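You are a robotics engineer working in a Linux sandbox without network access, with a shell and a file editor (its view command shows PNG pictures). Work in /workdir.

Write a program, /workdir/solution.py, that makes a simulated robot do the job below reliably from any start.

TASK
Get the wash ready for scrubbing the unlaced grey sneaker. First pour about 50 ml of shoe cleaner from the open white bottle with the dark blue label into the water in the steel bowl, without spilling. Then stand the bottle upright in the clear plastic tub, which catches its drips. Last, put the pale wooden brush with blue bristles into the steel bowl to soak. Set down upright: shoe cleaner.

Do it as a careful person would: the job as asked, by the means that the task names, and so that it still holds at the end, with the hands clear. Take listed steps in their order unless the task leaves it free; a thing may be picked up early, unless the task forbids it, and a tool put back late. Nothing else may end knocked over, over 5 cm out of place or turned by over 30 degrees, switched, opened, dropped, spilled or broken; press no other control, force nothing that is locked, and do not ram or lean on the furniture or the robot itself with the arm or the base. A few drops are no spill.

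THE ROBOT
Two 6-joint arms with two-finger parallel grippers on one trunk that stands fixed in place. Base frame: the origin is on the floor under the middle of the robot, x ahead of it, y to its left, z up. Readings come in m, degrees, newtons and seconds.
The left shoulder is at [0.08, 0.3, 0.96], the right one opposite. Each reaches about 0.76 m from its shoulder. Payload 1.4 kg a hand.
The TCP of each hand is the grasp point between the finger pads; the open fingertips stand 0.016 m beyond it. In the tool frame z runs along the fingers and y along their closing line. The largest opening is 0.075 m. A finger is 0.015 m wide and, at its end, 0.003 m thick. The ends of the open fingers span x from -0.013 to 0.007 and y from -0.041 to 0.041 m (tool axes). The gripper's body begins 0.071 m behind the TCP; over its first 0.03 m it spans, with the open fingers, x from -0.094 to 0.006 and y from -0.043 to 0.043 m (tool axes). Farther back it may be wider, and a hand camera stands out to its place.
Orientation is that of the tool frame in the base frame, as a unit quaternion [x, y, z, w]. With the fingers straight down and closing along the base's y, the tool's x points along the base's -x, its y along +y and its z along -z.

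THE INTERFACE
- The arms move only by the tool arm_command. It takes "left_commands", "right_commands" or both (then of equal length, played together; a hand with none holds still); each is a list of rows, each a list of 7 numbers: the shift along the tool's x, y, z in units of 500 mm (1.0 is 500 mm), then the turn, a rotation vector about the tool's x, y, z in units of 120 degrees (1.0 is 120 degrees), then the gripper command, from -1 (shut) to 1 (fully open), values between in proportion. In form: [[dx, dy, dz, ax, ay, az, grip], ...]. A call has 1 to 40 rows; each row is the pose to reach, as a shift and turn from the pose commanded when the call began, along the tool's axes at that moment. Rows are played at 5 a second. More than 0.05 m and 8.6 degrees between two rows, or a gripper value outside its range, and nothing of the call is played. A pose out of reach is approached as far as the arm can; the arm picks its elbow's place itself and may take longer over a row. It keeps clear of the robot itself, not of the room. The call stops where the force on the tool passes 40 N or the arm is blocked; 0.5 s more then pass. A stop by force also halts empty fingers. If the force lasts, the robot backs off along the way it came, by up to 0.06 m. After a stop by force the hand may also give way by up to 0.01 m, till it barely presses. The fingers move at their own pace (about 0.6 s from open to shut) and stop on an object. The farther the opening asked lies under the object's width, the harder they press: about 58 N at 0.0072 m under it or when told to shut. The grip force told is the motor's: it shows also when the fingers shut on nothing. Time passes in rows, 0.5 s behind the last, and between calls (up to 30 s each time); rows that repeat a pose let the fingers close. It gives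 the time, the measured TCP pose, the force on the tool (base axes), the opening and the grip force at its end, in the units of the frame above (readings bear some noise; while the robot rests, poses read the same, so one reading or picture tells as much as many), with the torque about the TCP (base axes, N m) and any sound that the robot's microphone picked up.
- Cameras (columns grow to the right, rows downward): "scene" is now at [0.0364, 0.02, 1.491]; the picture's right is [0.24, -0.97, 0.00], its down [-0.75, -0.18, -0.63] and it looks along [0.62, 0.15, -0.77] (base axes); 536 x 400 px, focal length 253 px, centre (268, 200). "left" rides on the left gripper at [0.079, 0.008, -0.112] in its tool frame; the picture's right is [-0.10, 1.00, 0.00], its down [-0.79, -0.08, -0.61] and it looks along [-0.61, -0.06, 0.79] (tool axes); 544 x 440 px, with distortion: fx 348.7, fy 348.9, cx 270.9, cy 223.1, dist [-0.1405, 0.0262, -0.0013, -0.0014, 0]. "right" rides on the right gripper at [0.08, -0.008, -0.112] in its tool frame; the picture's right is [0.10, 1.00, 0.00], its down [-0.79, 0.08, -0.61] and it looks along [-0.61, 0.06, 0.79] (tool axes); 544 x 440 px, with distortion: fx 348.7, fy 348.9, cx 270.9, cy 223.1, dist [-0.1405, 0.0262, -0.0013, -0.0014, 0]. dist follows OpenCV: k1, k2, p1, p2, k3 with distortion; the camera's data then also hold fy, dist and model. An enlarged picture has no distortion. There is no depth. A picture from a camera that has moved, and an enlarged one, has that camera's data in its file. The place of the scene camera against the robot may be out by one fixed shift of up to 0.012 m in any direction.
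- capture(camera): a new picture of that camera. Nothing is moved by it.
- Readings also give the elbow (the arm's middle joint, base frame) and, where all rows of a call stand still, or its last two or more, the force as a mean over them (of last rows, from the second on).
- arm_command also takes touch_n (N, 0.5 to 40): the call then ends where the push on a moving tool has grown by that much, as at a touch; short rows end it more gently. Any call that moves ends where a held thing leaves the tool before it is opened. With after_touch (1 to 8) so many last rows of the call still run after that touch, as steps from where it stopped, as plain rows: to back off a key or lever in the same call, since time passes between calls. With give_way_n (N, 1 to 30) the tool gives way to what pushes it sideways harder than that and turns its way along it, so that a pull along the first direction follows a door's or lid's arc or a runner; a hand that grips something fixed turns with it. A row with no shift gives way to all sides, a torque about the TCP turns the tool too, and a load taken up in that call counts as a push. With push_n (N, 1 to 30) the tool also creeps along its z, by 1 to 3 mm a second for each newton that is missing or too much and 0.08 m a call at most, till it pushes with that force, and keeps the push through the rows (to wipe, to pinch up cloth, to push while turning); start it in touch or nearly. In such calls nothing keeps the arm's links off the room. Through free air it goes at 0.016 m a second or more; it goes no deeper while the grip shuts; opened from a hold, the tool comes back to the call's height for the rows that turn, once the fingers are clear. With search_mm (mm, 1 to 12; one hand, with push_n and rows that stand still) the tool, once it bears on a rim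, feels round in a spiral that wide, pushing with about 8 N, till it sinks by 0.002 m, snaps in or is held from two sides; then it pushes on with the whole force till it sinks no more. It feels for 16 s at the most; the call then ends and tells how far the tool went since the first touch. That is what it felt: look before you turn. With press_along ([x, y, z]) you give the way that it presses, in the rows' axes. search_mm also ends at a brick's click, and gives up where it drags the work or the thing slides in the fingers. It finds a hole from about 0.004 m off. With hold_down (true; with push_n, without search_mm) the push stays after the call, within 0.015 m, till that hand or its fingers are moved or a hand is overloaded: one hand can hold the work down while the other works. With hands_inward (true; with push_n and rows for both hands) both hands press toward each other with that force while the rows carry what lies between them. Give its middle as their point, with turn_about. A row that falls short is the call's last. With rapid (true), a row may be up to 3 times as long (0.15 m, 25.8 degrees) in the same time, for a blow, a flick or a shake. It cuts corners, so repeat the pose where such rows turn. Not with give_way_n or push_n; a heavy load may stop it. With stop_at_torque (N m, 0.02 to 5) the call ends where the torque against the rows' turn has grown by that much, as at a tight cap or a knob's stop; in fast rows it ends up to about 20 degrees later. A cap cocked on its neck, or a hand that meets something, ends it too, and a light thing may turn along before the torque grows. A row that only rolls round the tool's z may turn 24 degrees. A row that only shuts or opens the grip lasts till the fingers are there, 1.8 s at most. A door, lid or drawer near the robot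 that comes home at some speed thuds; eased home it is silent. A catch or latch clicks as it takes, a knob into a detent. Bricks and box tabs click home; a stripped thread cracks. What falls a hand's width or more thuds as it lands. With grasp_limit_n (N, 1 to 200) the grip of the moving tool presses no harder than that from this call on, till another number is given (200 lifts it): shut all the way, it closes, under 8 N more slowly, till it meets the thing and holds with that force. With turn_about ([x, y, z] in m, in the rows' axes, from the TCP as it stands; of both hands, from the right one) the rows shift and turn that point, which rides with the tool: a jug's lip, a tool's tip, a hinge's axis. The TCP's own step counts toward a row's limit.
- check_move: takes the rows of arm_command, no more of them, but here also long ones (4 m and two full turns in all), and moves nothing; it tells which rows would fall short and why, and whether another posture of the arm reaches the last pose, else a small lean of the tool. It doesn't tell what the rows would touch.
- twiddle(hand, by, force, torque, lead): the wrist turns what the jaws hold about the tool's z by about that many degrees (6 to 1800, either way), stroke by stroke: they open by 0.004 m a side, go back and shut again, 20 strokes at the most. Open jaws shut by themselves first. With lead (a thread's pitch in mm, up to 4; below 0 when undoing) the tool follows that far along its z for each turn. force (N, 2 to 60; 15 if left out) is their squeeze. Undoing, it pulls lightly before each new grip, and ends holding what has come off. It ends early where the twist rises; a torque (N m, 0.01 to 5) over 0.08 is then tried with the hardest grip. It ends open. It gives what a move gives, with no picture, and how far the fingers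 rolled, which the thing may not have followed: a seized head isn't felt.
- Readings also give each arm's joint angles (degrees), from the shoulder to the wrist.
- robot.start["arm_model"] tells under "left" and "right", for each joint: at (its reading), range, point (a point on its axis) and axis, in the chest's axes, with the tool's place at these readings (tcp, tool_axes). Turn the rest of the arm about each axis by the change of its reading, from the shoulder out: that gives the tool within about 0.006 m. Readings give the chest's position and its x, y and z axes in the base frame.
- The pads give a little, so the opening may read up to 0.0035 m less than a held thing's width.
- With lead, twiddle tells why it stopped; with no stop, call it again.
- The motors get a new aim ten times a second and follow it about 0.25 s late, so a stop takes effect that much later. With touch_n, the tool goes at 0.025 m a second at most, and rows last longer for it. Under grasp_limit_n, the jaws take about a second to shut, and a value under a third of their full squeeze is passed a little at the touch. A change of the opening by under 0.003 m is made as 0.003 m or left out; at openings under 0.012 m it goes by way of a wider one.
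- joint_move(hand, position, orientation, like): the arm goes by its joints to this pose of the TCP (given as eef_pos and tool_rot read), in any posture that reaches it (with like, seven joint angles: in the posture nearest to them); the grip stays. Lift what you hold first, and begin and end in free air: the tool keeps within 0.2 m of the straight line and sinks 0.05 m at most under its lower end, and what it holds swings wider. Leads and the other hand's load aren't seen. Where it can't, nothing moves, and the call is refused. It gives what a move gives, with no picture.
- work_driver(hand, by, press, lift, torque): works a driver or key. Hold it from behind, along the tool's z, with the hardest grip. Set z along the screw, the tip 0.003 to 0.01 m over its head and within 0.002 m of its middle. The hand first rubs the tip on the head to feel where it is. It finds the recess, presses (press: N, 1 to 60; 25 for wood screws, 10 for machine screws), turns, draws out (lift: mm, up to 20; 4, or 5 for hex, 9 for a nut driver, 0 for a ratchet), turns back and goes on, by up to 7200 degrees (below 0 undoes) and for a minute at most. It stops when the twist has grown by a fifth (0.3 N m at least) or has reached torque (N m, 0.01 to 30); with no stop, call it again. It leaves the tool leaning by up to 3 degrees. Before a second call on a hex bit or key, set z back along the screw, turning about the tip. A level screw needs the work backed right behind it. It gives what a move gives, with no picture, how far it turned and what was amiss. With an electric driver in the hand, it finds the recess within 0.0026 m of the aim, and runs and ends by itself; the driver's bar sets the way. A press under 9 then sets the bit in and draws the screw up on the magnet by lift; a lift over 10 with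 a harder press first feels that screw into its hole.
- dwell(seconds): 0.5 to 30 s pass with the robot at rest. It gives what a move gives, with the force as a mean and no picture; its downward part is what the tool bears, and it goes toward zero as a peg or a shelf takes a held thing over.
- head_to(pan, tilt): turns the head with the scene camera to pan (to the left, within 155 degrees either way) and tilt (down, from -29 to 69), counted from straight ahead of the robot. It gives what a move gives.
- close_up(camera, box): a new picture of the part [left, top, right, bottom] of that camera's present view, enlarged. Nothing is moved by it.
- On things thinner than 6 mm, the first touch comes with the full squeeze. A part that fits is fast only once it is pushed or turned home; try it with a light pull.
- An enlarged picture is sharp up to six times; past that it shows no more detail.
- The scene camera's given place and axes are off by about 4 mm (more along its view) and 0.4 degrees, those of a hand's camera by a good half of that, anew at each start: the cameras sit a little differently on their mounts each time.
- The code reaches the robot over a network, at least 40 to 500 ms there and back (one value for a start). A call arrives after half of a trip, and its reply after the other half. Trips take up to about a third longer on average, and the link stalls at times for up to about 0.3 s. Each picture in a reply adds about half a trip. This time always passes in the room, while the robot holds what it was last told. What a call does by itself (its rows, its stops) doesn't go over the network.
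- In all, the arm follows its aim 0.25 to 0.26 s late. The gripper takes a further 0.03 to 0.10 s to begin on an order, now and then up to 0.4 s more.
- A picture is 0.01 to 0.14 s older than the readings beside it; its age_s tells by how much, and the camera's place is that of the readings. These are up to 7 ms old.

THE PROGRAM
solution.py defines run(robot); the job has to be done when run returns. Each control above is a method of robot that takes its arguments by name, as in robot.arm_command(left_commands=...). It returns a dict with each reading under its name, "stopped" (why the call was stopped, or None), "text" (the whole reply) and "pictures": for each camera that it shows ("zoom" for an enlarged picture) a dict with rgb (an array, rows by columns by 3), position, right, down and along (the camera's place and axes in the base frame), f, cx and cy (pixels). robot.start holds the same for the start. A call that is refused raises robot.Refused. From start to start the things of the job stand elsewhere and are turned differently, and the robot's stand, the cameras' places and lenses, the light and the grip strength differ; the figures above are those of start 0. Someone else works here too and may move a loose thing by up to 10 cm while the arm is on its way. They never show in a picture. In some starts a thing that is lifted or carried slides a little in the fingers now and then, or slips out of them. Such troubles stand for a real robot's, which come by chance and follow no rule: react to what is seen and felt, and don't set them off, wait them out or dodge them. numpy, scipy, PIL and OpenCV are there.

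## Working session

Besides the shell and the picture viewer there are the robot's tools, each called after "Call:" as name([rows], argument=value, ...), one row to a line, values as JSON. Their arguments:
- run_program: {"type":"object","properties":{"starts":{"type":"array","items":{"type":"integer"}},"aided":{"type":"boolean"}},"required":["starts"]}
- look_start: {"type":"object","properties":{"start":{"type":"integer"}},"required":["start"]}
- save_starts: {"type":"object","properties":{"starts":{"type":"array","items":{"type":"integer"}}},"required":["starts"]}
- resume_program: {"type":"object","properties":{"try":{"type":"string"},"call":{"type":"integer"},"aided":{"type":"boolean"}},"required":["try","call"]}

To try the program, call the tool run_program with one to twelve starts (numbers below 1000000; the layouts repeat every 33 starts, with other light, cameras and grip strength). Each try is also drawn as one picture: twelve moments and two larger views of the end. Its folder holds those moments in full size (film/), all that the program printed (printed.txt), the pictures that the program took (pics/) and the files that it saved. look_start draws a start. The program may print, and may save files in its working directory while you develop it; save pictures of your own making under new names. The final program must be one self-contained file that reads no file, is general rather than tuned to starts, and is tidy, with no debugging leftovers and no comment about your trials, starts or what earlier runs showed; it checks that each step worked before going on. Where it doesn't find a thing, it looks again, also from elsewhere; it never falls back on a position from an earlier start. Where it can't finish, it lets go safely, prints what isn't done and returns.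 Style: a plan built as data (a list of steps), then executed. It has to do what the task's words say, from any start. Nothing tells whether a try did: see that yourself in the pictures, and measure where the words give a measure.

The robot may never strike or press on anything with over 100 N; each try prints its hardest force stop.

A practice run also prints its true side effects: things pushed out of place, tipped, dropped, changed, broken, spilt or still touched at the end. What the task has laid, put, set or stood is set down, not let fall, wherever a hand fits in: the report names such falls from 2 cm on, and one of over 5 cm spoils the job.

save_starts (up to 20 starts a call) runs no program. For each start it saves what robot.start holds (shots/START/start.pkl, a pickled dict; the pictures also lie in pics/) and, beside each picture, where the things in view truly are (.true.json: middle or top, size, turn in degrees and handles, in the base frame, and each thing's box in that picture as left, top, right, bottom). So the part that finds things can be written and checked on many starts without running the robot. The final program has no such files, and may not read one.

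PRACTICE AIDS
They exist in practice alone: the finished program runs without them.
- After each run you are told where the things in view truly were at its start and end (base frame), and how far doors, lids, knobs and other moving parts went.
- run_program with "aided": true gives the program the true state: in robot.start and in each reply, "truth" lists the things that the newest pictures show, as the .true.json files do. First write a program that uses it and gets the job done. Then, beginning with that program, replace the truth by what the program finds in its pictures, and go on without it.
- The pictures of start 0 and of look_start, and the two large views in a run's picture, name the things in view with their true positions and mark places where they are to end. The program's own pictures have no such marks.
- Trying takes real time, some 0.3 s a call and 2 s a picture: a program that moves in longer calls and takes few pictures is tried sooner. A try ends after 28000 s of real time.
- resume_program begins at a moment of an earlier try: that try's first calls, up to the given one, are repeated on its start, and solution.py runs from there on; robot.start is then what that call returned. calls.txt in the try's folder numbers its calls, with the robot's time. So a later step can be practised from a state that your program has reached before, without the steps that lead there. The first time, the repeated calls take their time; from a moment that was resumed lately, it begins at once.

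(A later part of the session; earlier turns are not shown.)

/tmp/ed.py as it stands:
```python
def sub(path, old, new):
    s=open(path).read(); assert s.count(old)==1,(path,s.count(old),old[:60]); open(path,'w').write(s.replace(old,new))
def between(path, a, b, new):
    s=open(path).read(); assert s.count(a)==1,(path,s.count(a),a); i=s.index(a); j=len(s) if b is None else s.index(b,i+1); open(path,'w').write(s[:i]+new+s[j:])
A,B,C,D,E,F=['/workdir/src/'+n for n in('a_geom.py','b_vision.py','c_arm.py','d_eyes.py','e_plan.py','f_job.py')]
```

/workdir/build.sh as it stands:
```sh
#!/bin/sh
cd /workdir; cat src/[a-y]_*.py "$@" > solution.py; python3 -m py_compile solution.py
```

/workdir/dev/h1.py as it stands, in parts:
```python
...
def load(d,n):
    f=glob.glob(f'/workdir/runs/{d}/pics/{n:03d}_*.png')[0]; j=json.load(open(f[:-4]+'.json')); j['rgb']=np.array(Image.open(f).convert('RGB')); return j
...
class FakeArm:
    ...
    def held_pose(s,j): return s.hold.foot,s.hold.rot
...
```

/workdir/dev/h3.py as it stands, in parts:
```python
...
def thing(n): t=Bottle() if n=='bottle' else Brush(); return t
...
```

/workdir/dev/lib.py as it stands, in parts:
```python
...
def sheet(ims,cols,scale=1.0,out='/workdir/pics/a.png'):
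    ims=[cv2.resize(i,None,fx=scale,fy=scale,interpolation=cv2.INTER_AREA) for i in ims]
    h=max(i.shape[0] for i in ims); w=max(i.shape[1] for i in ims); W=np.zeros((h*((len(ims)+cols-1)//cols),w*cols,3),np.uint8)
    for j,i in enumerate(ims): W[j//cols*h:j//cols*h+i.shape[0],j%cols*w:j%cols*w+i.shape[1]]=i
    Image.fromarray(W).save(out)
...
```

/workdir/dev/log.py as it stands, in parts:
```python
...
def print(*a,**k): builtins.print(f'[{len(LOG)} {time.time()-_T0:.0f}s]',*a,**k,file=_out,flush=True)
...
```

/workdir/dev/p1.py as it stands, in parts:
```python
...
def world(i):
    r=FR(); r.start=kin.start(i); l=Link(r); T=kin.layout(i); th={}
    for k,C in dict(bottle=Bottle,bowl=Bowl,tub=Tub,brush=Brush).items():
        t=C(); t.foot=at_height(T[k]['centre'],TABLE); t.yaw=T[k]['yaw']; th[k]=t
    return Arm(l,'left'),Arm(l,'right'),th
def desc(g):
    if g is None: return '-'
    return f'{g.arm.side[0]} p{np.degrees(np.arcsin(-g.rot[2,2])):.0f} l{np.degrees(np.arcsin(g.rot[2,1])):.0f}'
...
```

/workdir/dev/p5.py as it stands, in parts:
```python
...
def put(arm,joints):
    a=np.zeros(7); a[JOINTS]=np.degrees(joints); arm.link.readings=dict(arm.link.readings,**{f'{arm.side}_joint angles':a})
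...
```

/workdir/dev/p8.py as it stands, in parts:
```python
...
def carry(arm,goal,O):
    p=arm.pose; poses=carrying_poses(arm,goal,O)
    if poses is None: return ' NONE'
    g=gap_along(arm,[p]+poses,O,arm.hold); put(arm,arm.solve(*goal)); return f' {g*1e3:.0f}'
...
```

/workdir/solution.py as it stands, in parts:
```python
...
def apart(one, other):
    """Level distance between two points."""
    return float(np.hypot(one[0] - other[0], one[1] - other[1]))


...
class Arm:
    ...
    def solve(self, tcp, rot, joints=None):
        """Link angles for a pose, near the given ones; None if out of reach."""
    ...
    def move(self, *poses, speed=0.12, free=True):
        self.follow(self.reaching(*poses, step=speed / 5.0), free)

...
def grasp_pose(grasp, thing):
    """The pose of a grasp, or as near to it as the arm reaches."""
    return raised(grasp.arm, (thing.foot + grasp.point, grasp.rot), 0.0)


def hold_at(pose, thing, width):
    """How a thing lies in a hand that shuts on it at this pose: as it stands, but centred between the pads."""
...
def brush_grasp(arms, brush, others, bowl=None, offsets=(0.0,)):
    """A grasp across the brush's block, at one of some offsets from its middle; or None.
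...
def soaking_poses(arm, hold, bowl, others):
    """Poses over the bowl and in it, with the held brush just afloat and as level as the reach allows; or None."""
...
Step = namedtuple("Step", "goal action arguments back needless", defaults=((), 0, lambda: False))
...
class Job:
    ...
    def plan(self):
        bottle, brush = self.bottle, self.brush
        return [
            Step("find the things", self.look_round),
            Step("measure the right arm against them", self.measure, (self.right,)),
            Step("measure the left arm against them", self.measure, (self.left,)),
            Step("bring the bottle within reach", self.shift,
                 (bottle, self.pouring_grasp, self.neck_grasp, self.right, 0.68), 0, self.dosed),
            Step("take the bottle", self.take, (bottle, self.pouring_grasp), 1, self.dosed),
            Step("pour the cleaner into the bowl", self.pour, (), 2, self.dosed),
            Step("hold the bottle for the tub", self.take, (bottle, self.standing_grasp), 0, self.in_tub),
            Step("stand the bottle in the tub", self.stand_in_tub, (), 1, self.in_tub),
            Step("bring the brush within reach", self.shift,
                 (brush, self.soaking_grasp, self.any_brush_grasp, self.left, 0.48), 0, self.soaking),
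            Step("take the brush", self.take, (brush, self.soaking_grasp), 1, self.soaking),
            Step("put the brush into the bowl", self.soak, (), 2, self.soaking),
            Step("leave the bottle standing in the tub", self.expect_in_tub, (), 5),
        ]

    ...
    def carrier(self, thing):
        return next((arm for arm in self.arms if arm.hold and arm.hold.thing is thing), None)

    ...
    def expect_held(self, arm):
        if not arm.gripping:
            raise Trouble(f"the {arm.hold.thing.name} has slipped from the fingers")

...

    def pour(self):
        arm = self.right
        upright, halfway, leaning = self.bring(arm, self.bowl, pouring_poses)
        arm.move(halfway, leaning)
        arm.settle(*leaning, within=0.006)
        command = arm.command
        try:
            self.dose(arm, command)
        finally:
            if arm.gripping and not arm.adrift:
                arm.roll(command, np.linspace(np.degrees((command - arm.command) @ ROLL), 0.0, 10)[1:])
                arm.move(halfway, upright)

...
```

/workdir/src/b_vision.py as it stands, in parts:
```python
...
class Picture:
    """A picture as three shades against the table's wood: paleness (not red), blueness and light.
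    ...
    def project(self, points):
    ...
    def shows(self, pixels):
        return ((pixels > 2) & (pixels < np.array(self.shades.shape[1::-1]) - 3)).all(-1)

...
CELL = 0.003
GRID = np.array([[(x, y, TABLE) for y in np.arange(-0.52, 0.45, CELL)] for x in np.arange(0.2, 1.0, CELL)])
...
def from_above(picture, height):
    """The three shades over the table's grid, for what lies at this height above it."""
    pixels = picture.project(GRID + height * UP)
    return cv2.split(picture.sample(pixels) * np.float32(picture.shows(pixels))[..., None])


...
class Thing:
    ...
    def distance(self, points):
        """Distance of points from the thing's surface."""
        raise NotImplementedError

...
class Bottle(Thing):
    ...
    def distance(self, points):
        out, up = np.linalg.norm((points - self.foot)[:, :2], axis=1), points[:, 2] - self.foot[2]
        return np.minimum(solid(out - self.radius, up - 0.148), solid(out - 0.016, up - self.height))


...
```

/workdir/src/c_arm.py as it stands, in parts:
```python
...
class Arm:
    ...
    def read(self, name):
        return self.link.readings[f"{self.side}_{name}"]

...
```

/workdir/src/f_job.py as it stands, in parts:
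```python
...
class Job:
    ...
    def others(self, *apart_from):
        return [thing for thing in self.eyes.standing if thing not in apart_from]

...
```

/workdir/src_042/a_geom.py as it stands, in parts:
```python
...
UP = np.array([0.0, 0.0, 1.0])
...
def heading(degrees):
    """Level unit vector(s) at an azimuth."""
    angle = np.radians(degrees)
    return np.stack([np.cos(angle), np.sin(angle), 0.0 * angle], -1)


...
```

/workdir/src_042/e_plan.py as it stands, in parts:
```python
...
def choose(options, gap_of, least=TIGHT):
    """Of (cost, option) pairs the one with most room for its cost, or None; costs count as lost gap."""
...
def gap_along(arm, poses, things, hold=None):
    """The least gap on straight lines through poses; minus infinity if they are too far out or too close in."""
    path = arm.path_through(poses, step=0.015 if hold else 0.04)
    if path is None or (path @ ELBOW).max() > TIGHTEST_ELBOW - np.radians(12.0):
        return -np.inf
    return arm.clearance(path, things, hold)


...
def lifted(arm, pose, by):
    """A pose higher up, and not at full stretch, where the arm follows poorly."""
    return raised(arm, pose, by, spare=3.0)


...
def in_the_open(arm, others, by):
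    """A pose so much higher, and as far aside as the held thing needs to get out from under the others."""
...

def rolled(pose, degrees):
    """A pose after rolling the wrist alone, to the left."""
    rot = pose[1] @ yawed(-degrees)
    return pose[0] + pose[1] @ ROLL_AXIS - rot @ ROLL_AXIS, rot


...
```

```bash
cd /workdir && python3 - <<'E'
exec(open('/tmp/ed.py').read())
sub(E,'''def rolled(pose, degrees):''','''def inland_pose(arm, bare, others):
    """A pose at the same height that has the held thing well inside the table's edge and clear of the others."""
    def cost(shift):
        inland = cv2.pointPolygonTest(table, tuple((foot + shift)[:2]), True)
        room = min(thing.distance((foot + shift)[None])[0] for thing in others)
        return 0.1 * max(0.0, 0.18 - inland) + 0.05 * max(0.0, 0.1 - room) + 0.02 * np.linalg.norm(shift)

    start, foot = in_the_open(arm, others, 0.0), arm.held_pose(arm.joints)[0]
    table = cv2.convexHull(np.float32(GRID[cv2.medianBlur(np.uint8(bare), 15) > 0, :2]))
    shifts = [0.0 * UP] + [far * heading(angle) for far in (0.03, 0.06, 0.09, 0.12) for angle in range(0, 360, 20)]
    options = [(cost(shift), lifted(arm, (start[0] + shift, start[1]), 0.0)) for shift in shifts]
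    return choose(options, lambda pose: gap_along(arm, [start, pose], others, arm.hold), least=0.012)


def rolled(pose, degrees):''')
E
cat > dev/i1.py <<'E'
from h1 import *
ims=[]
for d in ['042_start2015','042_start2018','038_start2001','037_start231','038_start1011','037_start1020','042_start2014','042_start2016','038_start2010','037_start1043','037_start1064','037_start1098']:
    wide=Picture(load(d,8),np.zeros(3)); pale,blue,light=from_above(wide,0.0)
    bare=(np.abs(pale)<0.13)&(np.abs(blue)<0.15)&(np.abs(light)<0.6)&wide.shows(wide.project(GRID))
    m=cv2.medianBlur(np.uint8(bare),15)>0
    hull=cv2.convexHull(np.float32(GRID[m,:2]))
    im=np.zeros(bare.shape+(3,),np.uint8); im[bare]=(120,60,30); im[m]=(200,120,60)
    cv2.polylines(im,[np.int32(((hull[:,0]-GRID[0,0,:2])/CELL)[:,::-1])],True,(0,255,0)); ims.append(im[::-1,::-1].copy())
sheet(ims,4,0.9)
E
cd dev; python i1.py
```

```text
(no output)
```

View /workdir/pics/a.png

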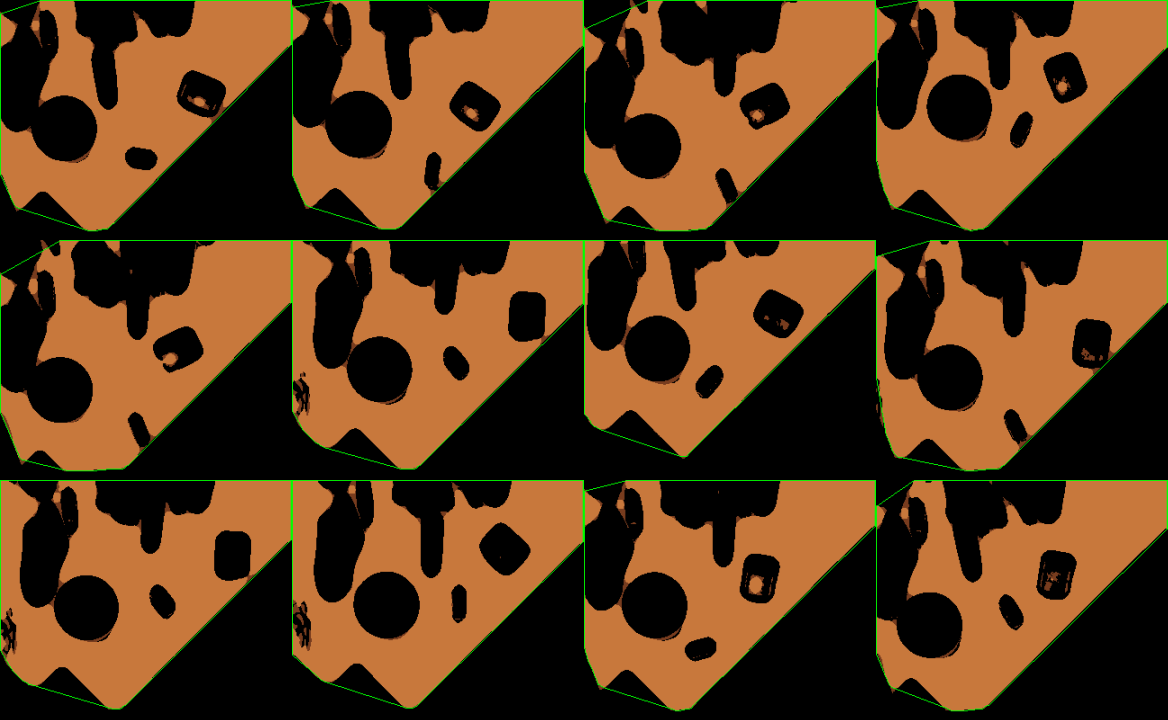

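```bash
cd /workdir && python3 - <<'E'
exec(open('/tmp/ed.py').read())
sub(E,"start, foot = in_the_open(arm, others, 0.0), arm.held_pose(arm.joints)[0]","start, foot = lifted(arm, arm.pose, 0.0), arm.held_pose(arm.joints)[0]")
sub(E,'''    """A pose at the same height that has the held thing well inside the table's edge and clear of the others."""''','''    """A pose as low as this one that has the held thing far from the table's edge and the others; or None."""''')
sub(F,'''            Step("put the brush into the bowl", self.soak, (), 2, self.soaking),
            Step("leave the bottle standing in the tub", self.expect_in_tub, (), 5),
''','''            Step("carry the brush away from the table's edge", self.draw_inland, (brush,), 2, self.soaking),
            Step("put the brush into the bowl", self.soak, (), 3, self.soaking),
            Step("leave the bottle standing in the tub", self.expect_in_tub, (), 6),
''')
sub(F,'''    def pour(self):
''','''    def draw_inland(self, thing):
        """Take a held thing, before it is raised, to where it has table all round to fall on."""
        arm = self.carrier(thing)
        pose = inland_pose(arm, self.eyes.bare, self.others())
        if pose:
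            arm.move(pose, speed=0.08)
            self.expect_held(arm)

    def pour(self):
''')
E
./build.sh; awk 'length>120' solution.py
cat > dev/p9.py <<'E'
from p8 import *
from h1 import load
import re
runs_={}
for d in sorted(glob.glob('/workdir/runs/0{}_start*'.format('[234][0-9]'))):
    n=int(d.split('start')[-1]); r=int(d.split('/')[-1][:3])
    if r in(28,29,30,31,37,38,42): runs_[n%33]=d.split('/')[-1]
for i in range(int(sys.argv[1]),33,2):
    if i not in runs_: print(i,'no run'); continue
    wide=Picture(load(runs_[i],8),np.zeros(3)); pale,blue,light=from_above(wide,0.0)
    bare=(np.abs(pale)<0.13)&(np.abs(blue)<0.15)&(np.abs(light)<0.6)&wide.shows(wide.project(GRID))
    table=cv2.convexHull(np.float32(GRID[cv2.medianBlur(np.uint8(bare),15)>0,:2]))
    L,R,th=world(i); B,W,T,C=[th[k] for k in('bottle','bowl','tub','brush')]; B.foot=T.foot.copy(); O=[W,T,B]
    b=brush_grasp([L,R],C,O,W); arm=b.arm; p=grasp_pose(b,C); put(arm,arm.solve(*p)); arm.hold=hold_at(arm.pose,C,0.041); put(arm,arm.solve(*in_the_open(arm,O,0.025)))
    t0=time.time(); p0=arm.pose; q=inland_pose(arm,bare,O); dt=time.time()-t0
    ins=lambda f: cv2.pointPolygonTest(table,tuple(f[:2]),True)*1e3
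    s=f'{i:2d} {desc(b)} inland {ins(C.foot):.0f} bowl {apart(C.foot,W.foot):.3f}'
    if q:
        g=gap_along(arm,[p0,q],O,arm.hold); put(arm,arm.solve(*q)); f=arm.held_pose(arm.joints)[0]
        s+=f' -> {ins(f):.0f} bowl {apart(f,W.foot):.3f} tub {T.distance(f[None])[0]:.3f} moved {apart(f,C.foot):.3f} gap {g*1e3:.0f}'
    else: s+=' -> None'
    print(s,'carry',carry(arm,soaking_poses(arm,arm.hold,W,O)[0],O),f'{dt:.1f}s',flush=True)
E
cd dev; (OMP_NUM_THREADS=1 timeout 570 python p9.py 0 > /tmp/p9_0.txt 2>&1 & OMP_NUM_THREADS=1 timeout 570 python p9.py 1 > /tmp/p9_1.txt 2>&1; wait); sort -n /tmp/p9_0.txt /tmp/p9_1.txt
```

```text
 0 l p60 l0 inland 127 bowl 0.186 -> 160 bowl 0.163 tub 0.140 moved 0.033 gap 20 carry  20 0.8s
 1 l p76 l10 inland 116 bowl 0.162 -> 129 bowl 0.148 tub 0.234 moved 0.014 gap 20 carry  20 0.8s
 2 l p80 l0 inland 74 bowl 0.233 -> 144 bowl 0.169 tub 0.207 moved 0.071 gap 30 carry  18 0.8s
 3 l p60 l0 inland 47 bowl 0.225 -> 132 bowl 0.192 tub 0.190 moved 0.120 gap 45 carry  19 0.3s
 4 l p60 l0 inland 42 bowl 0.217 -> 96 bowl 0.172 tub 0.155 moved 0.060 gap 24 carry  24 0.5s
 5 l p60 l0 inland 43 bowl 0.238 -> 152 bowl 0.174 tub 0.110 moved 0.120 gap 33 carry  32 0.2s
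 6 l p49 l10 inland 57 bowl 0.309 -> 86 bowl 0.287 tub 0.127 moved 0.029 gap 25 carry  25 1.0s
 7 l p80 l0 inland 105 bowl 0.175 -> 135 bowl 0.185 tub 0.282 moved 0.120 gap 35 carry  22 1.0s
 8 l p90 l0 inland 112 bowl 0.163 -> 125 bowl 0.157 tub 0.169 moved 0.030 gap 22 carry  15 0.8s
 9 l p60 l0 inland 151 bowl 0.250 -> 180 bowl 0.230 tub 0.106 moved 0.030 gap 45 carry  22 0.8s
10 l p60 l0 inland 90 bowl 0.198 -> 175 bowl 0.193 tub 0.090 moved 0.120 gap 42 carry  32 0.2s
11 l p70 l0 inland 94 bowl 0.218 -> 171 bowl 0.181 tub 0.183 moved 0.078 gap 37 carry  22 0.6s
12 r p60 l0 inland 52 bowl 0.264 -> 172 bowl 0.186 tub 0.154 moved 0.120 gap 45 carry  20 0.2s
13 l p60 l0 inland 30 bowl 0.340 -> 145 bowl 0.244 tub 0.070 moved 0.121 gap 19 carry  19 0.8s
14 l p60 l0 inland 71 bowl 0.227 -> 179 bowl 0.170 tub 0.093 moved 0.120 gap 26 carry  26 0.2s
15 l p60 l0 inland 86 bowl 0.217 -> 115 bowl 0.188 tub 0.101 moved 0.030 gap 39 carry  32 0.5s
16 l p70 l0 inland 48 bowl 0.199 -> 112 bowl 0.157 tub 0.094 moved 0.090 gap 19 carry  19 0.4s
17 l p60 l0 inland 45 bowl 0.248 -> 97 bowl 0.173 tub 0.309 moved 0.090 gap 26 carry  26 0.5s
18 l p59 l10 inland 201 bowl 0.170 -> 201 bowl 0.170 tub 0.109 moved 0.000 gap 28 carry  16 0.7s
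19 l p60 l0 inland 75 bowl 0.175 -> 115 bowl 0.160 tub 0.160 moved 0.067 gap 26 carry  14 0.6s
20 l p40 l0 inland 139 bowl 0.222 -> 177 bowl 0.216 tub 0.144 moved 0.040 gap 47 carry  23 0.7s
21 l p70 l0 inland 35 bowl 0.248 -> 143 bowl 0.191 tub 0.135 moved 0.120 gap 44 carry  21 0.3s
22 l p60 l0 inland 42 bowl 0.245 -> 100 bowl 0.189 tub 0.156 moved 0.060 gap 20 carry  20 0.5s
23 l p60 l0 inland 56 bowl 0.246 -> 175 bowl 0.162 tub 0.116 moved 0.120 gap 29 carry  23 0.5s
24 l p60 l0 inland 43 bowl 0.251 -> 133 bowl 0.178 tub 0.095 moved 0.090 gap 36 carry  33 0.2s
25 l p80 l0 inland 82 bowl 0.212 -> 129 bowl 0.166 tub 0.148 moved 0.048 gap 25 carry  15 0.9s
26 l p54 l-20 inland 118 bowl 0.220 -> 172 bowl 0.176 tub 0.246 moved 0.055 gap 35 carry  25 0.7s
27 l p62 l20 inland 182 bowl 0.226 -> 182 bowl 0.226 tub 0.115 moved 0.000 gap 37 carry  32 0.7s
28 l p60 l0 inland 89 bowl 0.184 -> 128 bowl 0.182 tub 0.114 moved 0.088 gap 41 carry  19 0.3s
29 l p60 l0 inland 69 bowl 0.197 -> 154 bowl 0.177 tub 0.153 moved 0.120 gap 32 carry  32 0.2s
30 r p60 l0 inland 130 bowl 0.241 -> 179 bowl 0.243 tub 0.181 moved 0.055 gap 45 carry  25 0.2s
31 r p59 l-10 inland 82 bowl 0.252 -> 127 bowl 0.205 tub 0.103 moved 0.051 gap 41 carry  23 0.4s
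32 l p60 l0 inland 49 bowl 0.314 -> 165 bowl 0.236 tub 0.200 moved 0.117 gap 45 carry  20 0.6s
```

```bash
cd /workdir && ./build.sh && wc solution.py && awk 'length>120' solution.py | wc -l && rm -rf src_050 && cp -r src src_050 && ls
```

```text
 1628  9512 79088 solution.py
0
__pycache__
build.sh
dev
kin.py
mont.py
pics
runs
shots
solution.py
src
src_019
src_025
src_029
src_038
src_042
src_050
start0
```

```bash
cd /workdir && sed -n 1,420p solution.py
```

```text
"""Pour shoe cleaner into the bowl, stand the bottle in the tub, and put the brush in to soak."""
from collections import namedtuple
from contextlib import suppress
from copy import copy
from itertools import product

import cv2
import numpy as np
from scipy.spatial.transform import Rotation

UP = np.array([0.0, 0.0, 1.0])


class Trouble(Exception):
    """A step could not be carried out."""


# ---------------------------------------------------------------- geometry

def turn(vector):
    """Rotation matrix of a rotation vector (radians)."""
    return cv2.Rodrigues(np.asarray(vector, float))[0]


def turn_between(start, end):
    """Rotation vector, in base axes, that takes one orientation to another."""
    return Rotation.from_matrix(end @ start.T).as_rotvec()


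def yawed(degrees):
    return turn(np.radians(degrees) * UP)


def unit(vector):
    return vector / np.maximum(np.linalg.norm(vector, axis=-1, keepdims=True), 1e-12)


def heading(degrees):
    """Level unit vector(s) at an azimuth."""
    angle = np.radians(degrees)
    return np.stack([np.cos(angle), np.sin(angle), 0.0 * angle], -1)


def azimuth(vector):
    return np.degrees(np.arctan2(vector[1], vector[0]))


def at_height(point, z):
    return np.array([point[0], point[1], z])


def apart(one, other):
    """Level distance between two points."""
    return float(np.hypot(one[0] - other[0], one[1] - other[1]))


def tool_axes(towards, pitch, lean=0.0):
    """Fingers pointing to an azimuth and pitched down, then leant about that azimuth."""
    across = heading(towards + 90.0)
    along = heading(towards) * np.cos(np.radians(pitch)) - UP * np.sin(np.radians(pitch))
    return turn(np.radians(lean) * heading(towards)) @ np.c_[np.cross(across, along), across, along]


def eased(count):
    """Fractions of a way, starting and ending gently."""
    return (1.0 - np.cos(np.pi * np.arange(1, count + 1) / count)) / 2.0


def solid(out, above):
    """Distance from a prism, given the distances beyond its side and its top; below 0 inside."""
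    return np.hypot(np.maximum(out, 0.0), np.maximum(above, 0.0)) + np.minimum(np.maximum(out, above), 0.0)


def box_distance(points, yaw, length, width):
    """Level distance of points from a rectangle about the origin; below 0 inside."""
    along, across = (np.abs(points[..., :2] @ heading(yaw + angle)[:2]) for angle in (0.0, 90.0))
    return solid(along - length / 2, across - width / 2)


def placed_balls(balls, origin, rot):
    """Balls (x, y, z, radius) taken from their own frame to the one it is placed in."""
    return np.c_[balls[:, :3] @ rot.T + origin, balls[:, 3]]


def in_sight(eye, points, balls):
    """Which points no ball hides from the eye."""
    rays, centres = points - eye, balls[:, :3] - eye
    nearest = np.clip(rays @ centres.T / (rays ** 2).sum(1)[:, None], 0.0, 1.0)
    return (np.linalg.norm(nearest[..., None] * rays[:, None] - centres, axis=-1) > balls[:, 3]).all(1)


# ---------------------------------------------------------------- pictures

TABLE = 0.75
PALE, BLUE, LIGHT = np.eye(3)
WOOD = np.array([-0.37, -0.22])    # the table's paleness and blueness, counted from those of grey things

Fit = namedtuple("Fit", "x doubt seen fits")    # parameters, their covariance, and which points are in view and agree


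def ramp(values, low, high):
    return np.clip((values - low) / (high - low), 0.0, 1.0)


def wood_shades(shades):
    """The table's shades under any colour cast: those of the commonest colour that has greys at the right remove."""
    pixels, bins = shades[::3, ::3].reshape(-1, 3), np.arange(-2.0, 2.0, 0.02)
    counts = cv2.GaussianBlur(np.histogram2d(pixels[:, 0], pixels[:, 1], [bins, bins])[0], (0, 0), 2.5)
    greys = np.roll(counts, np.round(WOOD / 0.02).astype(int), (0, 1))
    colour = bins[list(np.unravel_index(np.argmax(counts * (greys + 0.01 * counts.max())), counts.shape))]
    return np.median(pixels[(np.abs(pixels[:, :2] - colour) < 0.18).all(1)], 0)


class Picture:
    """A picture as three shades against the table's wood: paleness (not red), blueness and light.

    shift and rot correct the camera's given place.
    """

    def __init__(self, data, shift, rot=np.eye(3)):
        self.eye = rot @ data["position"] + shift
        self.axes = unit(np.array([data["right"], data["down"], data["along"]])) @ rot.T
        self.focal = np.array([data["f"], data.get("fy", data["f"])])
        self.centre = np.array([data["cx"], data["cy"]])
        self.dist = data.get("dist", [0.0] * 5)
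        smooth = cv2.GaussianBlur(np.asarray(data["rgb"], np.float32), (0, 0), 0.8)
        red, green, blue = cv2.split(np.log(smooth + 8.0))
        self.shades = cv2.merge([green - red, blue - green, green])
        self.shades -= wood_shades(self.shades)

    def project(self, points):
        x, y, z = np.moveaxis((points - self.eye) @ self.axes.T, -1, 0)
        x, y = np.clip([x, y] / np.maximum(z, 1e-3), -3.0, 3.0)
        k1, k2, p1, p2, _ = self.dist
        r = x * x + y * y
        grown = 1.0 + r * (k1 + r * k2)
        bent = [x * grown + 2 * p1 * x * y + p2 * (r + 2 * x * x), y * grown + p1 * (r + 2 * y * y) + 2 * p2 * x * y]
        return np.stack(bent, -1) * self.focal + self.centre

    def shows(self, pixels):
        return ((pixels > 2) & (pixels < np.array(self.shades.shape[1::-1]) - 3)).all(-1)

    def sample(self, pixels):
        return cv2.remap(self.shades, np.float32(pixels), None, cv2.INTER_LINEAR, borderMode=cv2.BORDER_REPLICATE)

    def normals(self, edges):
        """Pixels of edge points, and the normals there toward the richer side."""
        pixels = self.project(edges)
        along = unit(pixels[:, 1] - pixels[:, 0])
        return pixels[:, 0], np.c_[along[:, 1], -along[:, 0]]


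def curve(points, mix, kept=slice(None)):
    """Edge points along a line that has more of a mix of shades on its left.

    Each row holds a point, a point just farther along the line, and the mix.
    """
    further = points + 1e-4 * unit(np.gradient(points, axis=0))
    return np.stack([points, further, np.broadcast_to(mix, points.shape)], 1)[kept]


def arc(radius, height, middle, half, count):
    return radius * heading(np.linspace(middle - half, middle + half, count)) + height * UP


def rounded_box(length, width, corner, height):
    """Anticlockwise outline of a rectangle with round corners, in even steps."""
    corners = [heading(np.linspace(0, 90, 8) + 90 * i) * corner
               + [x * (length / 2 - corner), y * (width / 2 - corner), height]
               for i, (x, y) in enumerate([(1, 1), (-1, 1), (-1, -1), (1, -1)])]
    line = np.vstack(corners + [corners[0][:1]])
    run = np.r_[0.0, np.cumsum(np.linalg.norm(np.diff(line, axis=0), axis=1))]
    return np.stack([np.interp(np.linspace(0, run[-1], 70, endpoint=False), run, axis) for axis in line.T], 1)


def silhouette(eye, upper, lower, mix):
    """Edge points round the body between two level rims, which has more of a mix than what is behind it."""
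    facing = (np.cross(np.gradient(upper, axis=0), upper - lower) * (eye - upper)).sum(1) > 0.0
    parts = [curve(upper, mix, ~facing) if eye[2] > upper[0, 2] else curve(upper, -mix, facing),
             curve(lower, mix, facing) if eye[2] > lower[0, 2] else curve(lower, -mix, ~facing)]
    for i in np.flatnonzero(facing != np.roll(facing, 1)):
        parts.append(curve(np.linspace(upper[i], lower[i], 7), mix if facing[i] else -mix, slice(1, -1)))
    return np.vstack(parts)


def contrast(differences, mixes):
    """How much shades rise in the way of their mixes; for a mix of zero, how much they change at all."""
    change = np.linalg.norm(differences * [0.5, 0.5, 0.3], axis=-1)
    return np.where(mixes.any(-1), (differences * mixes).sum(-1), change)


def best_shift(picture, pixels, normals, mixes, reach):
    """The shift of a whole outline, in pixels, that puts most of it on edges."""
    seen = picture.shows(pixels)
    if not seen.any():
        return np.zeros(2)
    pixels, normals, mixes = pixels[seen], normals[seen], mixes[seen]
    steps = np.arange(-reach, reach + 1.0, 2.0)
    shifts = np.stack(np.meshgrid(steps, steps), -1).reshape(-1, 1, 2)
    richer, poorer = (picture.sample(pixels + shifts + aside * normals) for aside in (3, -3))
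    rise = contrast(richer - poorer, mixes)
    score = np.clip(rise / 0.25, -0.3, 1.0).mean(1) - 0.05 * (shifts[:, 0] ** 2).sum(1) / reach ** 2
    return shifts[np.argmax(score), 0]


def nearest_edges(picture, pixels, normals, mixes, reach):
    """For each point, how far along its normal the strongest edge lies, and whether there is one."""
    steps = np.arange(-reach - 1.0, reach + 1.01, 0.5)
    profile = picture.sample(pixels[:, None] + steps[:, None] * normals[:, None])
    rise, steps = contrast(profile[:, 4:] - profile[:, :-4], mixes[:, None]), steps[2:-2]
    best = np.argmax(rise[:, 1:-1] * (1.0 - 0.4 * (steps[1:-1] / reach) ** 2), 1) + 1
    before, peak, after = (rise[np.arange(len(best)), best + k] for k in (-1, 0, 1))
    offsets = steps[best] + 0.25 * np.clip((before - after) / np.minimum(before - 2 * peak + after, -1e-9), -1, 1)
    return offsets, (peak > 0.025) & (peak >= np.maximum(before, after))


def descend(picture, placed, mixes, state, search, reaches):
    """Move parameters of unit prior to where the model's edges lie on the nearest ones in the picture."""
    for reach in [None] * bool(search) + list(reaches):
        pixels, normals = picture.normals(placed(state))
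        seen = picture.shows(pixels)
        if reach is None:
            offsets, found = normals @ best_shift(picture, pixels, normals, mixes, search), True
            scales = [10.0 * search]
        else:
            offsets, found = nearest_edges(picture, pixels, normals, mixes, reach)
            scales = np.geomspace(reach, max(1.0, reach / 5.0), 6)
        slopes = np.stack([((picture.project(placed(state + nudge)[:, 0]) - pixels) * normals).sum(1) / 0.01
                           for nudge in 0.01 * np.eye(len(state))], 1)
        change = np.zeros(len(state))
        for scale in scales:
            weights = (seen & found) / (1.0 + ((offsets - slopes @ change) / scale) ** 2) ** 2 / 6.0
            information = slopes.T @ (weights[:, None] * slopes) + np.eye(len(state))
            change = np.linalg.solve(information, slopes.T @ (weights * offsets) - state)
        state = state + change
    return Fit(state, np.linalg.inv(information), seen, seen & found & (np.abs(offsets - slopes @ change) < 1.5))


def fit_edges(picture, placed, mixes, doubt, search=0, reaches=(8, 5, 3), restarts=0):
    """Find the parameters that lay a model's edges on those of the picture.

    placed(x) gives the edge points for parameters x, whose prior is 0 with covariance doubt.
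    With search, the outline is first shifted as a whole by up to so many pixels.
    With restarts, so many draws from the prior are tried as well.
    """
    root = np.linalg.cholesky(doubt)
    starts = np.vstack([np.zeros(len(root)), np.random.default_rng(0).normal(size=(restarts, len(root)))])
    fits = [descend(picture, lambda state: placed(root @ state), mixes, start, search, reaches) for start in starts]
    best = max(fits, key=lambda fit: fit.fits.sum() - fit.x @ fit.x)
    return best._replace(x=root @ best.x, doubt=root @ best.doubt @ root.T)


# ---------------------------------------------------------------- the things

Place = namedtuple("Place", "foot yaw share")    # share: how much of the outline in view agrees
CELL = 0.003
GRID = np.array([[(x, y, TABLE) for y in np.arange(-0.52, 0.45, CELL)] for x in np.arange(0.2, 1.0, CELL)])
PATCH = np.stack(np.meshgrid(*[np.arange(-40, 41) * CELL] * 2, indexing="ij"), -1)


def from_above(picture, height):
    """The three shades over the table's grid, for what lies at this height above it."""
    pixels = picture.project(GRID + height * UP)
    return cv2.split(picture.sample(pixels) * np.float32(picture.shows(pixels))[..., None])


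def mean_over(values, region):
    """Mean of a map over a region of PATCH round each cell."""
    return cv2.filter2D(np.float32(values), -1, np.float32(region / region.sum()))


class Thing:
    """Something of known shape on the table. foot is the middle of its underside."""

    name, height, span, yaws = "", 0.0, 0.0, [0.0]
    balls = np.zeros((0, 4))
    crisp = 1.0    # the share of its outline that is not ragged

    def __init__(self):
        self.foot, self.yaw = None, 0.0
        self.measured = False    # in a close-up, since a hand last had it
        self.failed_grasps = []

    def outline(self, eye):
        """Edges in the thing's own frame, as seen from a point of that frame."""
        raise NotImplementedError

    def likeness(self, picture):
        """For each of yaws, how much each cell of the grid looks like the thing."""
        raise NotImplementedError

    def distance(self, points):
        """Distance of points from the thing's surface."""
        raise NotImplementedError

    def edges(self, eye, foot, rot, screens):
        """Edge points about the foot in base axes that no screen hides, their mixes, and their share of all."""
        edges = self.outline(rot.T @ (eye - foot))
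        shown = in_sight(eye, edges[:, 0] @ rot.T + foot, screens)
        return edges[shown, :2] @ rot.T, edges[shown, 2], shown.mean()

    def candidates(self, picture):
        """The likeliest feet and yaws; for a thing that had a place, only those near it."""
        scores = np.array(self.likeness(picture))
        if self.foot is not None:
            scores[:, np.linalg.norm(GRID - self.foot, axis=-1) > 0.13] = -1.0
        for _ in range(3):
            yaw, *cell = np.unravel_index(np.argmax(scores), scores.shape)
            foot = GRID[tuple(cell)]
            yield foot, self.yaws[yaw]
            scores[:, np.linalg.norm(GRID - foot, axis=-1) < 0.04] = -1.0

    def fit(self, picture, foot, yaw, screens, search=40, height_doubt=0.003, restarts=0):
        """A place refined on a picture; None unless enough of the outline is seen and agrees."""
        doubt = np.diag([0.02, 0.02, height_doubt, 0.15 if len(self.yaws) > 1 else 1e-6]) ** 2
        for stage in ((search, (12, 8, 5), restarts), (0, (5, 3, 3))):
            edges, mixes, shown = self.edges(picture.eye, foot, yawed(yaw), screens)
            if shown < 0.25:
                return None
            x, _, seen, fits = fit_edges(picture, lambda x: edges @ turn(x[3] * UP).T + foot + x[:3],
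                                         mixes, doubt, *stage)
            foot, yaw = foot + x[:3], yaw + np.degrees(x[3])
        share = fits.sum() / max(seen.sum(), 1)
        return Place(foot, yaw, share) if share > 0.55 * self.crisp and shown * fits.mean() > 0.22 else None

    def identify(self, picture, foot, yaw, screens):
        """The thing's place if it is what a close-up shows about here, else None."""
        return self.fit(picture, foot, yaw, screens, restarts=5)


class Bottle(Thing):
    name, height, span = "shoe cleaner bottle", 0.188, 0.24
    radius, neck_radius, label = 0.0313, 0.0124, (0.017, 0.1167)
    profile = np.array([[0.008, 0.0313], [0.134, 0.0313], [0.140, 0.030], [0.150, 0.0243], [0.160, 0.0174]])
    balls = np.array([[0.0, 0.0, height, 0.031] for height in np.linspace(0.03, 0.128, 6)] + [[0.0, 0.0, 0.174, 0.016]]
                     + [[*(0.024 * heading(angle) + 0.007 * UP), 0.008] for angle in range(0, 360, 45)])
    weight, centre = 2.5, 0.07 * UP

    def outline(self, eye):
        towards, distance = azimuth(eye), np.hypot(*eye[:2])
        high = eye[2] > self.height    # only then is it the table that the flanks stand against
        white, navy = high * (0.7 * PALE + 0.3 * LIGHT), high * 0.5 * (PALE + BLUE)
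        heights = np.r_[np.linspace(0.02, 0.11, 22), np.linspace(0.12, 0.156, 10)]
        radii = np.interp(heights, *self.profile.T)
        grazing = (radii - np.gradient(radii, heights) * (heights - eye[2])) / distance
        flank = np.degrees(np.arccos(np.clip(grazing, -0.8, 0.8)))
        mix = np.where(heights[:, None] < self.label[1], navy, white)
        parts = [curve(arc(self.radius, self.label[1], towards, 62, 24), 0.5 * (LIGHT - BLUE)),
                 curve(arc(self.radius, self.label[0], towards, 62, 14), 0.5 * (BLUE - LIGHT)),
                 curve(arc(self.radius - 0.001, 0.004, towards, 62, 18), white),
                 curve(arc(self.neck_radius, self.height, towards + 180 * high, 70, 8), white)]
        for side in (1, -1):
            body = radii[:, None] * heading(towards + side * flank) + heights[:, None] * UP
            neck = self.neck_radius * heading(towards + side * 88.0) + np.linspace(0.174, 0.185, 4)[:, None] * UP
            parts += [curve(body, side * mix, np.abs(grazing) < 0.8), curve(neck, side * white)]
        return np.vstack(parts)

    def likeness(self, picture):
        reach = np.linalg.norm(PATCH, axis=-1)
        pale, blue, _ = np.moveaxis([from_above(picture, height) for height in (0.02, 0.04, 0.06)], 1, 0)
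        navy = (ramp(blue, 0.4, 0.65) * ramp(pale, 0.15, 0.3)).mean(0)
        pale, _, light = np.moveaxis([from_above(picture, height) for height in (0.11, 0.13)], 1, 0)
        white = (ramp(pale, 0.15, 0.3) * ramp(light, 0.1, 0.5)).mean(0)
        return [mean_over(navy, reach < 0.028) * mean_over(white, reach < 0.022)]

    def distance(self, points):
        out, up = np.linalg.norm((points - self.foot)[:, :2], axis=1), points[:, 2] - self.foot[2]
        return np.minimum(solid(out - self.radius, up - 0.148), solid(out - 0.016, up - self.height))


class Bowl(Thing):
    name, height, span, radius = "steel bowl", 0.085, 0.24, 0.0954
    level = 0.04    # of the water
    wall = np.array([[0.04, 0.002], [0.051, 0.009], [0.062, 0.02], [0.075, 0.04], [0.084, 0.057], [0.094, 0.085]])

    def outline(self, eye):
        return curve(arc(self.radius, self.height, 0.0, 178.0, 90), PALE)

    def likeness(self, picture):
        reach = np.linalg.norm(PATCH, axis=-1)
        pale, _, light = from_above(picture, self.height)
        grey = ramp(pale, 0.15, 0.3) * ramp(light, -0.2, 0.1)
        return [mean_over(grey, np.abs(reach - 0.075) < 0.016) - mean_over(grey, np.abs(reach - 0.106) < 0.008)]

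    def radius_at(self, height):
        return np.interp(height, self.wall[:, 1], self.wall[:, 0])

    def distance(self, points):
        out, up = np.linalg.norm((points - self.foot)[:, :2], axis=1), points[:, 2] - self.foot[2]
        heights = np.linspace(self.wall[0, 1], self.height, 30)
        return np.hypot(out[:, None] - self.radius_at(heights), up[:, None] - heights).min(1) - 0.002

    def water(self, picture, foot, screens):
        """Millilitres of water, from where its edge meets the far wall; None if that is not seen."""
        rim = curve(arc(1.0, 0.0, azimuth(foot - picture.eye), 105.0, 150), PALE + BLUE)

        def edge(x):
            return rim[:, :2] * self.radius_at(self.level + x[0]) + foot + (self.level + x[0]) * UP

        rim = rim[in_sight(picture.eye, edge([0.0])[:, 0], screens)]
        if len(rim) < 30:
            return None
        x, _, _, fits = fit_edges(picture, edge, rim[:, 2], np.array([[0.01 ** 2]]), 0, (20, 12, 8, 5, 3, 3))
        if fits.mean() < 0.4:
            return None
        self.level += x[0]
        return 1e6 * np.pi * np.mean(self.radius_at(np.linspace(0.0, self.level, 200)) ** 2) * self.level


class Tub(Thing):
    name, height, span, yaws = "plastic tub", 0.041, 0.2, np.arange(0.0, 180.0, 10.0)
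    length, width, flange = 0.142, 0.112, 0.0114
    balls = np.array([*product(np.linspace(-0.05, 0.05, 5), np.linspace(-0.036, 0.036, 4), [0.026], [0.022])])

    def outline(self, eye):
        mix = 0.7 * PALE + 0.3 * LIGHT
        inner = rounded_box(self.length - 2 * self.flange, self.width - 2 * self.flange, 0.0163, self.height)
        return np.vstack([curve(rounded_box(self.length, self.width, 0.022, self.height), mix), curve(inner, -mix)])

    def likeness(self, picture):
```

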